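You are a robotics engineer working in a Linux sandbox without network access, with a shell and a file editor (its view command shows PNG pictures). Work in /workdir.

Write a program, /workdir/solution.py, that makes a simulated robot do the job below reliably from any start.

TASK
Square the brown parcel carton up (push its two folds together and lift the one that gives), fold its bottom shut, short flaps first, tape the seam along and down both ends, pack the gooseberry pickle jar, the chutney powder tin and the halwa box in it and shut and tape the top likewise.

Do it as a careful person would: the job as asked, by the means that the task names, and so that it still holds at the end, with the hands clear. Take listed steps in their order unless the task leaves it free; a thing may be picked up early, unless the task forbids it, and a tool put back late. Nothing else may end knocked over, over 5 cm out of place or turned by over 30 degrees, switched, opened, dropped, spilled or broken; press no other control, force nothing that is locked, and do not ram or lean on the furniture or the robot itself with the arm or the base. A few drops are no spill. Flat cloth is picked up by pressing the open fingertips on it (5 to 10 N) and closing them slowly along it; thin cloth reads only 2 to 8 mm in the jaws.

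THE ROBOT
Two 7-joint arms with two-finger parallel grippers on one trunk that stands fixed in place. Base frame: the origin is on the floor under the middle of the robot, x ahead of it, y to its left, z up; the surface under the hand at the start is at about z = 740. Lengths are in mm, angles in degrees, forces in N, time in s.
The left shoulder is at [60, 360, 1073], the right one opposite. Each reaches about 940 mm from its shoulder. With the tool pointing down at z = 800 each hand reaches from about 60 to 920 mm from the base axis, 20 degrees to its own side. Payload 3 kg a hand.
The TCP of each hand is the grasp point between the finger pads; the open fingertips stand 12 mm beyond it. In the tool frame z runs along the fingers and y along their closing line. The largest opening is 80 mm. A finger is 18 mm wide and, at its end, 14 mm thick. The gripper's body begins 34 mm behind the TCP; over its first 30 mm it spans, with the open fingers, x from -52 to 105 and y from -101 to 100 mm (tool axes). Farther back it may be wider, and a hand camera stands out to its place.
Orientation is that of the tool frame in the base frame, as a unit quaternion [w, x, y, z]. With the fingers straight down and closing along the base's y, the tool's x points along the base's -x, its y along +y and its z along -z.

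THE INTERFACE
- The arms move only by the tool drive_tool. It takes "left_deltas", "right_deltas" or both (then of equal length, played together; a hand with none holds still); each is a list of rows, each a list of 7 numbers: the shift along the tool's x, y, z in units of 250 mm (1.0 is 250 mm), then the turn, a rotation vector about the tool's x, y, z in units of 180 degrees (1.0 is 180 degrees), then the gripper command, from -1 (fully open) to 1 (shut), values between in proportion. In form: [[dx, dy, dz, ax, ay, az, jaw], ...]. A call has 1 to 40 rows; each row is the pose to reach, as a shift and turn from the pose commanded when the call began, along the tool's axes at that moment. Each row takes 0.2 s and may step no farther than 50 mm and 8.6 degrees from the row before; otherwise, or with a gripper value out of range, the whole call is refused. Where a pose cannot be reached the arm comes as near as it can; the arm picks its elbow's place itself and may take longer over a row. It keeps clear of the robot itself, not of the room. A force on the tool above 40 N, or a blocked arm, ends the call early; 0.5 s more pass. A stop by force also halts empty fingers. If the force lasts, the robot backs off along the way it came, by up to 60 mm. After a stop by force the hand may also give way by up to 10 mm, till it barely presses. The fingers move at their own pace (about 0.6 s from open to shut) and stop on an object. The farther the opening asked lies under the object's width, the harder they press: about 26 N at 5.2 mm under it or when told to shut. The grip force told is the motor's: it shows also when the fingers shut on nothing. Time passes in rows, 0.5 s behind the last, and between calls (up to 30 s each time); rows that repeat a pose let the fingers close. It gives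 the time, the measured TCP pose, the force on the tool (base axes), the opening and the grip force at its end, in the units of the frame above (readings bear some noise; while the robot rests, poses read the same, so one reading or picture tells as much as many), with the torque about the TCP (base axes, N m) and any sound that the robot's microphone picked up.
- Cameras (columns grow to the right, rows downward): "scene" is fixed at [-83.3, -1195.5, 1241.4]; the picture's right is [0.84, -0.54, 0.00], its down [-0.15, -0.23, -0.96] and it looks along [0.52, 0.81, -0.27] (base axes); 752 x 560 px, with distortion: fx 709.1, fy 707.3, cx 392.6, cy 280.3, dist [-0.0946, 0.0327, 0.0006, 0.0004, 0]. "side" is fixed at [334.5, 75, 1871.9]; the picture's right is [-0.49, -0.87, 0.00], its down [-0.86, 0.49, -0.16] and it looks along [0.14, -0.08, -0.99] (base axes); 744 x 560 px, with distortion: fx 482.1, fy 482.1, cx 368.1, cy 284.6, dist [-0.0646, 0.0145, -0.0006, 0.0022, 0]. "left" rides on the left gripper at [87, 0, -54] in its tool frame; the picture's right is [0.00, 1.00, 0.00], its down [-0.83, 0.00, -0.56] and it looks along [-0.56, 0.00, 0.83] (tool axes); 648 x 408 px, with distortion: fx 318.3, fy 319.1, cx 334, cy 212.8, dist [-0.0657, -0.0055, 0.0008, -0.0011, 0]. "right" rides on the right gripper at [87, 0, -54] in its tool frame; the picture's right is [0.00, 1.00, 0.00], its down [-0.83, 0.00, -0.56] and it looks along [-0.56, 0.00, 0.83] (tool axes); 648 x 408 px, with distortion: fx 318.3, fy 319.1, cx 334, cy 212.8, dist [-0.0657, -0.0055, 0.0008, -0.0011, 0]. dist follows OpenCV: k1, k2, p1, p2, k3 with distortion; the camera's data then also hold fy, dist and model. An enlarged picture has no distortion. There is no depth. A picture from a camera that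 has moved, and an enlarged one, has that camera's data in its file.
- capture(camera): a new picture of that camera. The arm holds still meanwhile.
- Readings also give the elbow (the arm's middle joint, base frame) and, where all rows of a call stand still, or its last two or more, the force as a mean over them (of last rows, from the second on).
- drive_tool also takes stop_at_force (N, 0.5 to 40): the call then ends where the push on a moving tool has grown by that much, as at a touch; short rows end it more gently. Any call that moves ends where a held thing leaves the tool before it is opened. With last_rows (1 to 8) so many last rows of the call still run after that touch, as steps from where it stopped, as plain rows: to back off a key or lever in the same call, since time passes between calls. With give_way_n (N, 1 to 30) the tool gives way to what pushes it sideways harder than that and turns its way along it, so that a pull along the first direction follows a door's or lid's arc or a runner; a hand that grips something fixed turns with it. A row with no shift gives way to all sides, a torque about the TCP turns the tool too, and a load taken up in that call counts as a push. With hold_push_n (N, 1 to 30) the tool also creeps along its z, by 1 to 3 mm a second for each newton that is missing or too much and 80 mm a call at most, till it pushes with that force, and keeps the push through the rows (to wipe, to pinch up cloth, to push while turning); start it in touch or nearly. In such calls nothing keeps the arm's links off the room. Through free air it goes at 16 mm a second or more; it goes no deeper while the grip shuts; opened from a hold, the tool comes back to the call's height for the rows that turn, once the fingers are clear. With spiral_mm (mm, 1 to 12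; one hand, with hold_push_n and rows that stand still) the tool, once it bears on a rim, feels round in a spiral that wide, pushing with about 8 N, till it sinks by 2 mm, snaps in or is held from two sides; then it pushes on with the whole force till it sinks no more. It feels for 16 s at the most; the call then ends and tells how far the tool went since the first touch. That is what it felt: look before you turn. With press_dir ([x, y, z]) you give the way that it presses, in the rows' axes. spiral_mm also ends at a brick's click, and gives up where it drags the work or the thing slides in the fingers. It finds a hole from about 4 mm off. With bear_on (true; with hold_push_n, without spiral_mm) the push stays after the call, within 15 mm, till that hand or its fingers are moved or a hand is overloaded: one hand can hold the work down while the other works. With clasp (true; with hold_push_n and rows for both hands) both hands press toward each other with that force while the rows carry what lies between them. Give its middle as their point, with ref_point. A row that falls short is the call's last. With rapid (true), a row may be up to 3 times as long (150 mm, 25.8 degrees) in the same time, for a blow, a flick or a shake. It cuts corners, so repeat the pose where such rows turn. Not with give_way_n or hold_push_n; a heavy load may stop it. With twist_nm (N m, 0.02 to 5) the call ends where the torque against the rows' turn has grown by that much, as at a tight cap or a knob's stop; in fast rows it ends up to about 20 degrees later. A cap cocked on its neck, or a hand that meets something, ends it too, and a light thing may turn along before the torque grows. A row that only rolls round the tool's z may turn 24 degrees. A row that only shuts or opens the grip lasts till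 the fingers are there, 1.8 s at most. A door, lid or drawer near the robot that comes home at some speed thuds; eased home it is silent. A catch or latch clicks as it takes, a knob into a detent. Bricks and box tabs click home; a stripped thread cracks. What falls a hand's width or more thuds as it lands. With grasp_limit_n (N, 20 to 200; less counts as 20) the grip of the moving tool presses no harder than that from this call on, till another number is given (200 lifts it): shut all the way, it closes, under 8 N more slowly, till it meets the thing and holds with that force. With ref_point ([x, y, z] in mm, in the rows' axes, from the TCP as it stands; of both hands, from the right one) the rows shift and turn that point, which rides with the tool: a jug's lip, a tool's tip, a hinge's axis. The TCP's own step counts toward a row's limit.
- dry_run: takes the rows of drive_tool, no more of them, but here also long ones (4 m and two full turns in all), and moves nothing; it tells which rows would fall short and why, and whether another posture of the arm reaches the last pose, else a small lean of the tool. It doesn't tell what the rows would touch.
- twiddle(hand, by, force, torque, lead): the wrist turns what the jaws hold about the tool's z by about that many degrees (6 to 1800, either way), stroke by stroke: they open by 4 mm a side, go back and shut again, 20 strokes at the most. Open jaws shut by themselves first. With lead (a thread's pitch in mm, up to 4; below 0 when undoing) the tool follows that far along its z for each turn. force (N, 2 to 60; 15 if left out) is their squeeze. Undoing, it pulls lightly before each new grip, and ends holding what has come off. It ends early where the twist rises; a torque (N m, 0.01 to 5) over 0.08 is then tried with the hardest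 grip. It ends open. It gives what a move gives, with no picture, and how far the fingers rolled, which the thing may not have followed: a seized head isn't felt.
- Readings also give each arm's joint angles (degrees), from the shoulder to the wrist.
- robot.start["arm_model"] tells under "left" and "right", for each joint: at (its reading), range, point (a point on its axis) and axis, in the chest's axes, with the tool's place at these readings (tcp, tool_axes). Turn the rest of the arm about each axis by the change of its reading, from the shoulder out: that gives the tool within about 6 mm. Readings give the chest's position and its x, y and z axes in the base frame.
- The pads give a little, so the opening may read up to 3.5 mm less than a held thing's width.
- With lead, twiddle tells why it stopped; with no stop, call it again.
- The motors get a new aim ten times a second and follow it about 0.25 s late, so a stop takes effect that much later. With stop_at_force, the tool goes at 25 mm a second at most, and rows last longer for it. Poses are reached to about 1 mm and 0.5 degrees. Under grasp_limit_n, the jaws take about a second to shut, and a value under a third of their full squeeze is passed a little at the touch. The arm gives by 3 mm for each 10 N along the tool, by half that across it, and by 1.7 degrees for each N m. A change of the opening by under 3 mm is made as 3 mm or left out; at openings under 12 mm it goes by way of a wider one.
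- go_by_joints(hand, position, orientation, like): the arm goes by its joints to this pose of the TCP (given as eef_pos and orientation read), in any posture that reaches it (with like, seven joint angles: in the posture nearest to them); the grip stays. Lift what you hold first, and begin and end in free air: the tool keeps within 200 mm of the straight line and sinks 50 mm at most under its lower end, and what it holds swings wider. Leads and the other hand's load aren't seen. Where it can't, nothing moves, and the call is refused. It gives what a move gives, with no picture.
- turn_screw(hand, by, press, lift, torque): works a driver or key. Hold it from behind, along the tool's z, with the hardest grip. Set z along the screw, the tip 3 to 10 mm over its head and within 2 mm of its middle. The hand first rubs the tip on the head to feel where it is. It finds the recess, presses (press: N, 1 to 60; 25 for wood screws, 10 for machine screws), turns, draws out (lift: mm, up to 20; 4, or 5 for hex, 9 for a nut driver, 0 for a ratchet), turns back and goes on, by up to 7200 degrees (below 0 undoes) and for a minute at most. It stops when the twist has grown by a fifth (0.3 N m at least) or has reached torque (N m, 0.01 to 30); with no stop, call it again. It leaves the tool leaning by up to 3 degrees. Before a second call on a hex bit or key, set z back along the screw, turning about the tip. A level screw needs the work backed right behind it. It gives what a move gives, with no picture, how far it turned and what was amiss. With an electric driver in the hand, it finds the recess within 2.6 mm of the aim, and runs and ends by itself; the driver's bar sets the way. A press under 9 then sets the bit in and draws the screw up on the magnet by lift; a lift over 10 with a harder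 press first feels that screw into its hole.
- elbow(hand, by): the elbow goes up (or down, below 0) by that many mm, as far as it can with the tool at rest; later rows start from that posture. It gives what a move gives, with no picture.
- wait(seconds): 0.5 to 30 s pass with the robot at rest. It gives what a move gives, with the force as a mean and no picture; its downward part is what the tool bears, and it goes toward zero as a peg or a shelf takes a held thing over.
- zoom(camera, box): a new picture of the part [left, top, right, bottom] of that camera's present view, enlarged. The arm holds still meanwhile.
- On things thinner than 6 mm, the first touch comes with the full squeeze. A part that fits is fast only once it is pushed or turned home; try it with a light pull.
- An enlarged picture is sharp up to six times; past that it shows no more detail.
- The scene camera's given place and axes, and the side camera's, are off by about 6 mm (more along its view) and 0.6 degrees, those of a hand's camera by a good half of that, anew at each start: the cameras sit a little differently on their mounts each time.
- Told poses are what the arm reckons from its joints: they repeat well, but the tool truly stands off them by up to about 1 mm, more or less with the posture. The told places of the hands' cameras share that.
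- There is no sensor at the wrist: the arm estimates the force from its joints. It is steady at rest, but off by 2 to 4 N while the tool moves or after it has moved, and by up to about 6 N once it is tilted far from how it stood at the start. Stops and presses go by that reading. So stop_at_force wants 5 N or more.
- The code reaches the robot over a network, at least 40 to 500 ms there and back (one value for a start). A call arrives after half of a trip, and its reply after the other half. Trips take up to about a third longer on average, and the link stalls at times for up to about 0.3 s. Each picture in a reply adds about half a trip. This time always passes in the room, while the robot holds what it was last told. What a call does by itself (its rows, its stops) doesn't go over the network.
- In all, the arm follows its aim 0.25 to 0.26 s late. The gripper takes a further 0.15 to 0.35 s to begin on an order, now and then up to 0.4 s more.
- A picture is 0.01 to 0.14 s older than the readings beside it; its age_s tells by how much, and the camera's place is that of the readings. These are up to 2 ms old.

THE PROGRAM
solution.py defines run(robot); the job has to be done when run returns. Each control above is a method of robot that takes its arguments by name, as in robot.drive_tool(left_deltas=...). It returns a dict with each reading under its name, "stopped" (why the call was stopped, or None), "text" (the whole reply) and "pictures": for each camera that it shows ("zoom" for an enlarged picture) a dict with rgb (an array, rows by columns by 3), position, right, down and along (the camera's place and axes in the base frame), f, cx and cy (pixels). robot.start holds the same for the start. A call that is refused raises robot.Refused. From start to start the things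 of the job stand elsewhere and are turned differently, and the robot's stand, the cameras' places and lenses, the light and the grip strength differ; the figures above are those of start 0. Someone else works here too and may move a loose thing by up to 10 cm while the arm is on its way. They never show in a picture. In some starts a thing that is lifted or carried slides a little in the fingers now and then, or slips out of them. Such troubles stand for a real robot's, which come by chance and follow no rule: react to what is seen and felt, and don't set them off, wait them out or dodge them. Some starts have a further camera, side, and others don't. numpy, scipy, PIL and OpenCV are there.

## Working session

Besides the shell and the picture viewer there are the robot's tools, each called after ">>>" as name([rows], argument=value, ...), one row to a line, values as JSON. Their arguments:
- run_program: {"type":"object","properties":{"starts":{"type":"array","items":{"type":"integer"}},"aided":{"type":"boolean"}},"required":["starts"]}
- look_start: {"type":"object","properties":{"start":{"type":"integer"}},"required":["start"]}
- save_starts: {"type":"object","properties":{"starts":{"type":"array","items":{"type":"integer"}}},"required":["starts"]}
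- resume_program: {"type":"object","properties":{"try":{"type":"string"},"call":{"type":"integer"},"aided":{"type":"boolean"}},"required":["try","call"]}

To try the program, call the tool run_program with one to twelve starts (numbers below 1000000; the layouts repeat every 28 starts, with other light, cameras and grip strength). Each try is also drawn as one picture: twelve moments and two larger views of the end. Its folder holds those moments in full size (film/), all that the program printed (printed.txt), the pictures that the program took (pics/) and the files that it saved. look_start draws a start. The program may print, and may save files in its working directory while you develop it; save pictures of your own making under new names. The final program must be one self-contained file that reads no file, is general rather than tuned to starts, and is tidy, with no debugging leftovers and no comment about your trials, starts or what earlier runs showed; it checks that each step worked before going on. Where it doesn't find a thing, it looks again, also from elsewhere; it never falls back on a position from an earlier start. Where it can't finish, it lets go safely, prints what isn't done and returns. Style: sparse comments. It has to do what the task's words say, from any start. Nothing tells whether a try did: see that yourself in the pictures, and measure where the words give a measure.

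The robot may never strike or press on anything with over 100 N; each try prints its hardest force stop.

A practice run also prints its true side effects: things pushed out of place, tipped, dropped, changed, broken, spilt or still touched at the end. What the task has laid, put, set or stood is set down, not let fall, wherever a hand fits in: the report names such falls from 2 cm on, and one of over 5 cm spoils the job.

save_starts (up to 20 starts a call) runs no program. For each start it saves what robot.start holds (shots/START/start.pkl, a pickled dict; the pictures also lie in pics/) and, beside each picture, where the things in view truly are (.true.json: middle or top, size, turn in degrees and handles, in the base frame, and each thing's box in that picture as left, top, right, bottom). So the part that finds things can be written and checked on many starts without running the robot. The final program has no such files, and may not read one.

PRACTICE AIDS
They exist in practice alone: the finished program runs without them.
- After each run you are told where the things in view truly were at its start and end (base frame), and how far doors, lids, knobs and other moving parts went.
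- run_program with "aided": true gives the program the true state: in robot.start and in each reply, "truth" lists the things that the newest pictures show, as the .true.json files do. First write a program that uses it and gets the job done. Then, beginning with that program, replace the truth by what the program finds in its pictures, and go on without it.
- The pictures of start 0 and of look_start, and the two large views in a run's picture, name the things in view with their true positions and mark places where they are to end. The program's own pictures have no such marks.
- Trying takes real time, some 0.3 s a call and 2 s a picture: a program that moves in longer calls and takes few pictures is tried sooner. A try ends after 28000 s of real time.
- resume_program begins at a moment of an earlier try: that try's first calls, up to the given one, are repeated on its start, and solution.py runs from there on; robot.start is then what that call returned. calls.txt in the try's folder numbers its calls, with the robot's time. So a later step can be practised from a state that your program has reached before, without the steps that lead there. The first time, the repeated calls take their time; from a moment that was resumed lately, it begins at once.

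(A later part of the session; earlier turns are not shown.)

View /workdir/view/va.png

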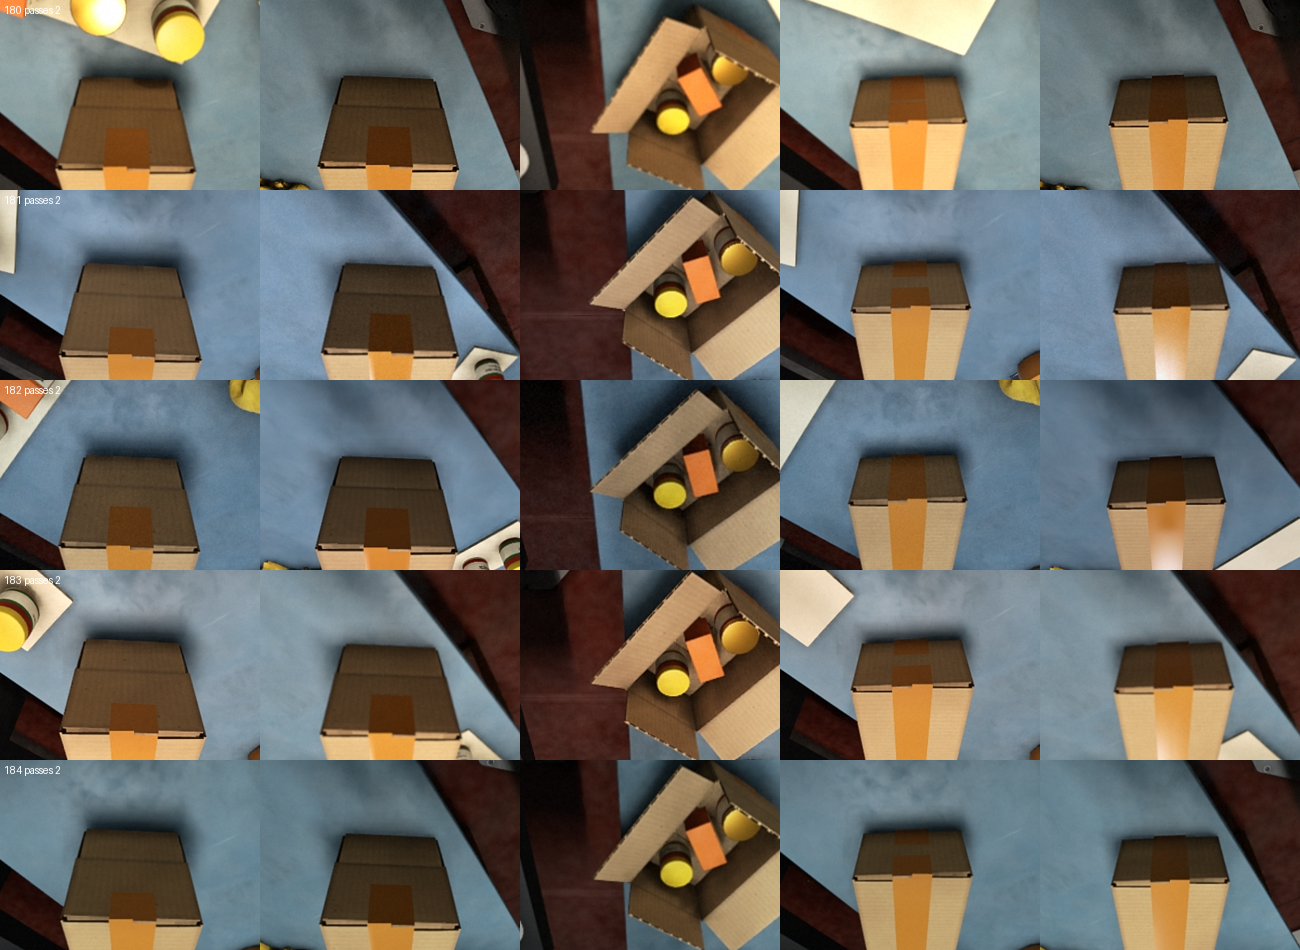

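View /workdir/view/vb.png

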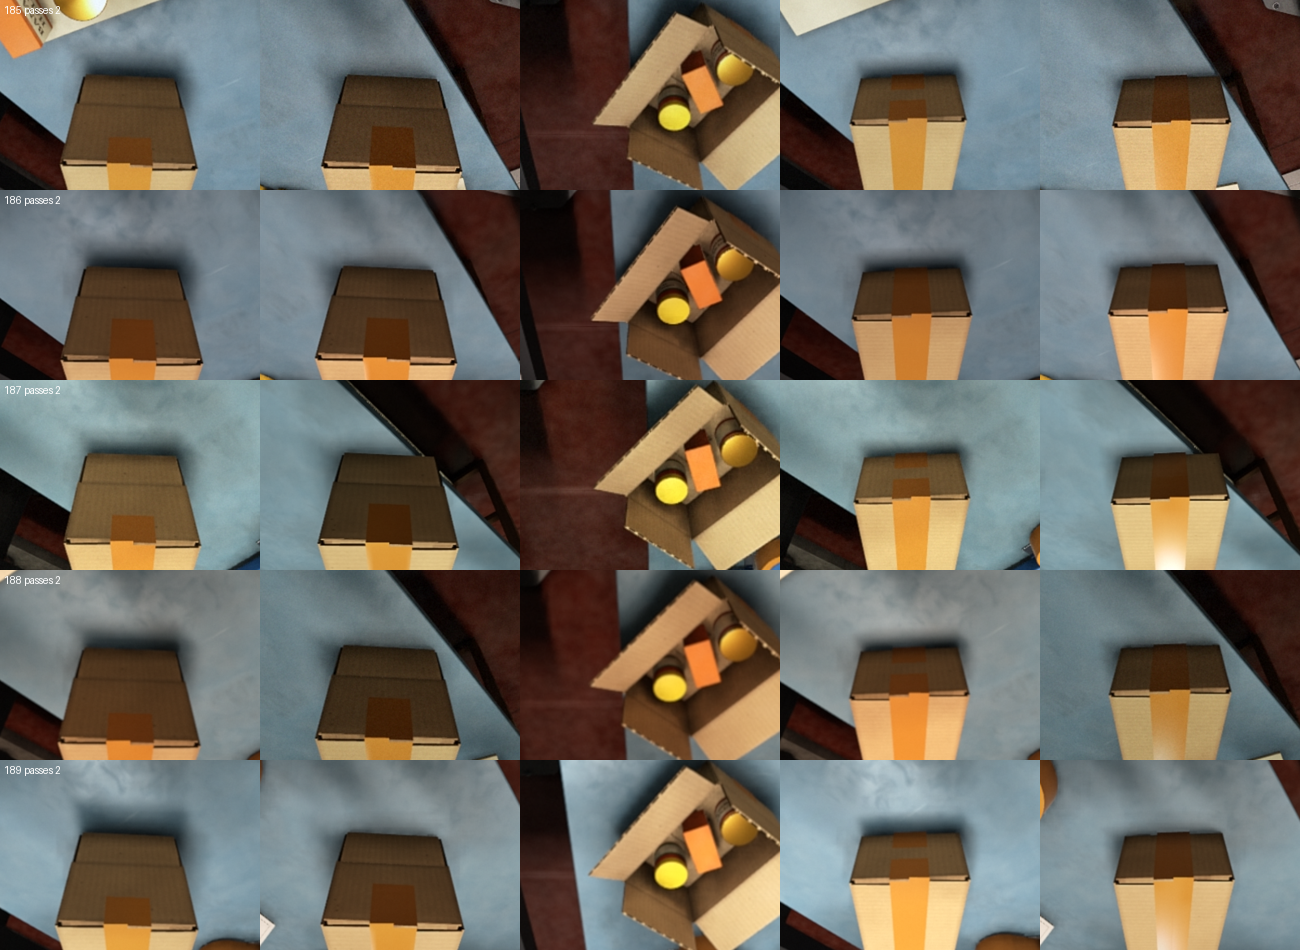

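```bash
cd /workdir && cmp solution.py final6.py && echo same && wc -l solution.py && python3 -m py_compile solution.py && echo compiles && cat dev/verify.py
```

```text
same
2005 solution.py
compiles
import sys,glob,json,numpy as np
from PIL import Image,ImageDraw
def sheet(dirs,out):
    rows=[]
    for d in dirs:
        P=[]
        for f in sorted(glob.glob(d+'/pics/*_left.json')+glob.glob(d+'/pics/*_right.json')):
            j=json.load(open(f)); P.append((f[:-5]+'.png',np.array(j['position']),np.array(j['along']),'left' in f.split('/')[-1]))
        pairs=[(a,b) for a,b in zip(P,P[1:]) if a[3] and not b[3] and int(b[0].split('/')[-1][:3])-int(a[0].split('/')[-1][:3])==1]
        ends=[i for i,(a,b) in enumerate(pairs) if abs(a[1][2]-1078)<6 and abs(b[1][2]-1078)<6 and abs(np.linalg.norm(a[1]-b[1])-620)<25]
        gaps=[k for k in range(len(ends)-1) if ends[k+1]-ends[k]>5]
        bot,top=pairs[ends[gaps[0]]],pairs[ends[-1]]
        first_top=ends[gaps[0]+1]
        def lids(p):
            a=np.array(Image.open(p[0][0]).convert('RGB')).astype(int)[90:300,200:470]; return ((a[...,1]>a[...,2]+70)&(a[...,1]>0.72*a[...,0])).sum()
        packed=pairs[first_top-4]
        def crop(p,box): return Image.open(p[0]).convert('RGB').crop(box).resize((260,190))
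        E=(174,50,494,284); K=(214,110,454,286)
        ims=[crop(bot[0],E),crop(bot[1],E),crop(packed[0],K),crop(top[0],E),crop(top[1],E)]
        row=Image.new('RGB',(1300,190))
        for i,m in enumerate(ims): row.paste(m,(260*i,0))
        ImageDraw.Draw(row).text((4,4),d.split('_start')[-1]+f' passes {len(ends)}',fill='white'); rows.append(row)
    S=Image.new('RGB',(1300,190*len(rows)))
    for i,r in enumerate(rows): S.paste(r,(0,190*i))
    S.save(out)
ds=sorted(glob.glob(f'/workdir/runs/{sys.argv[1]}_start*'))
h=(len(ds)+1)//2
sheet(ds[:h],'/workdir/view/va.png'); sheet(ds[h:],'/workdir/view/vb.png')
```

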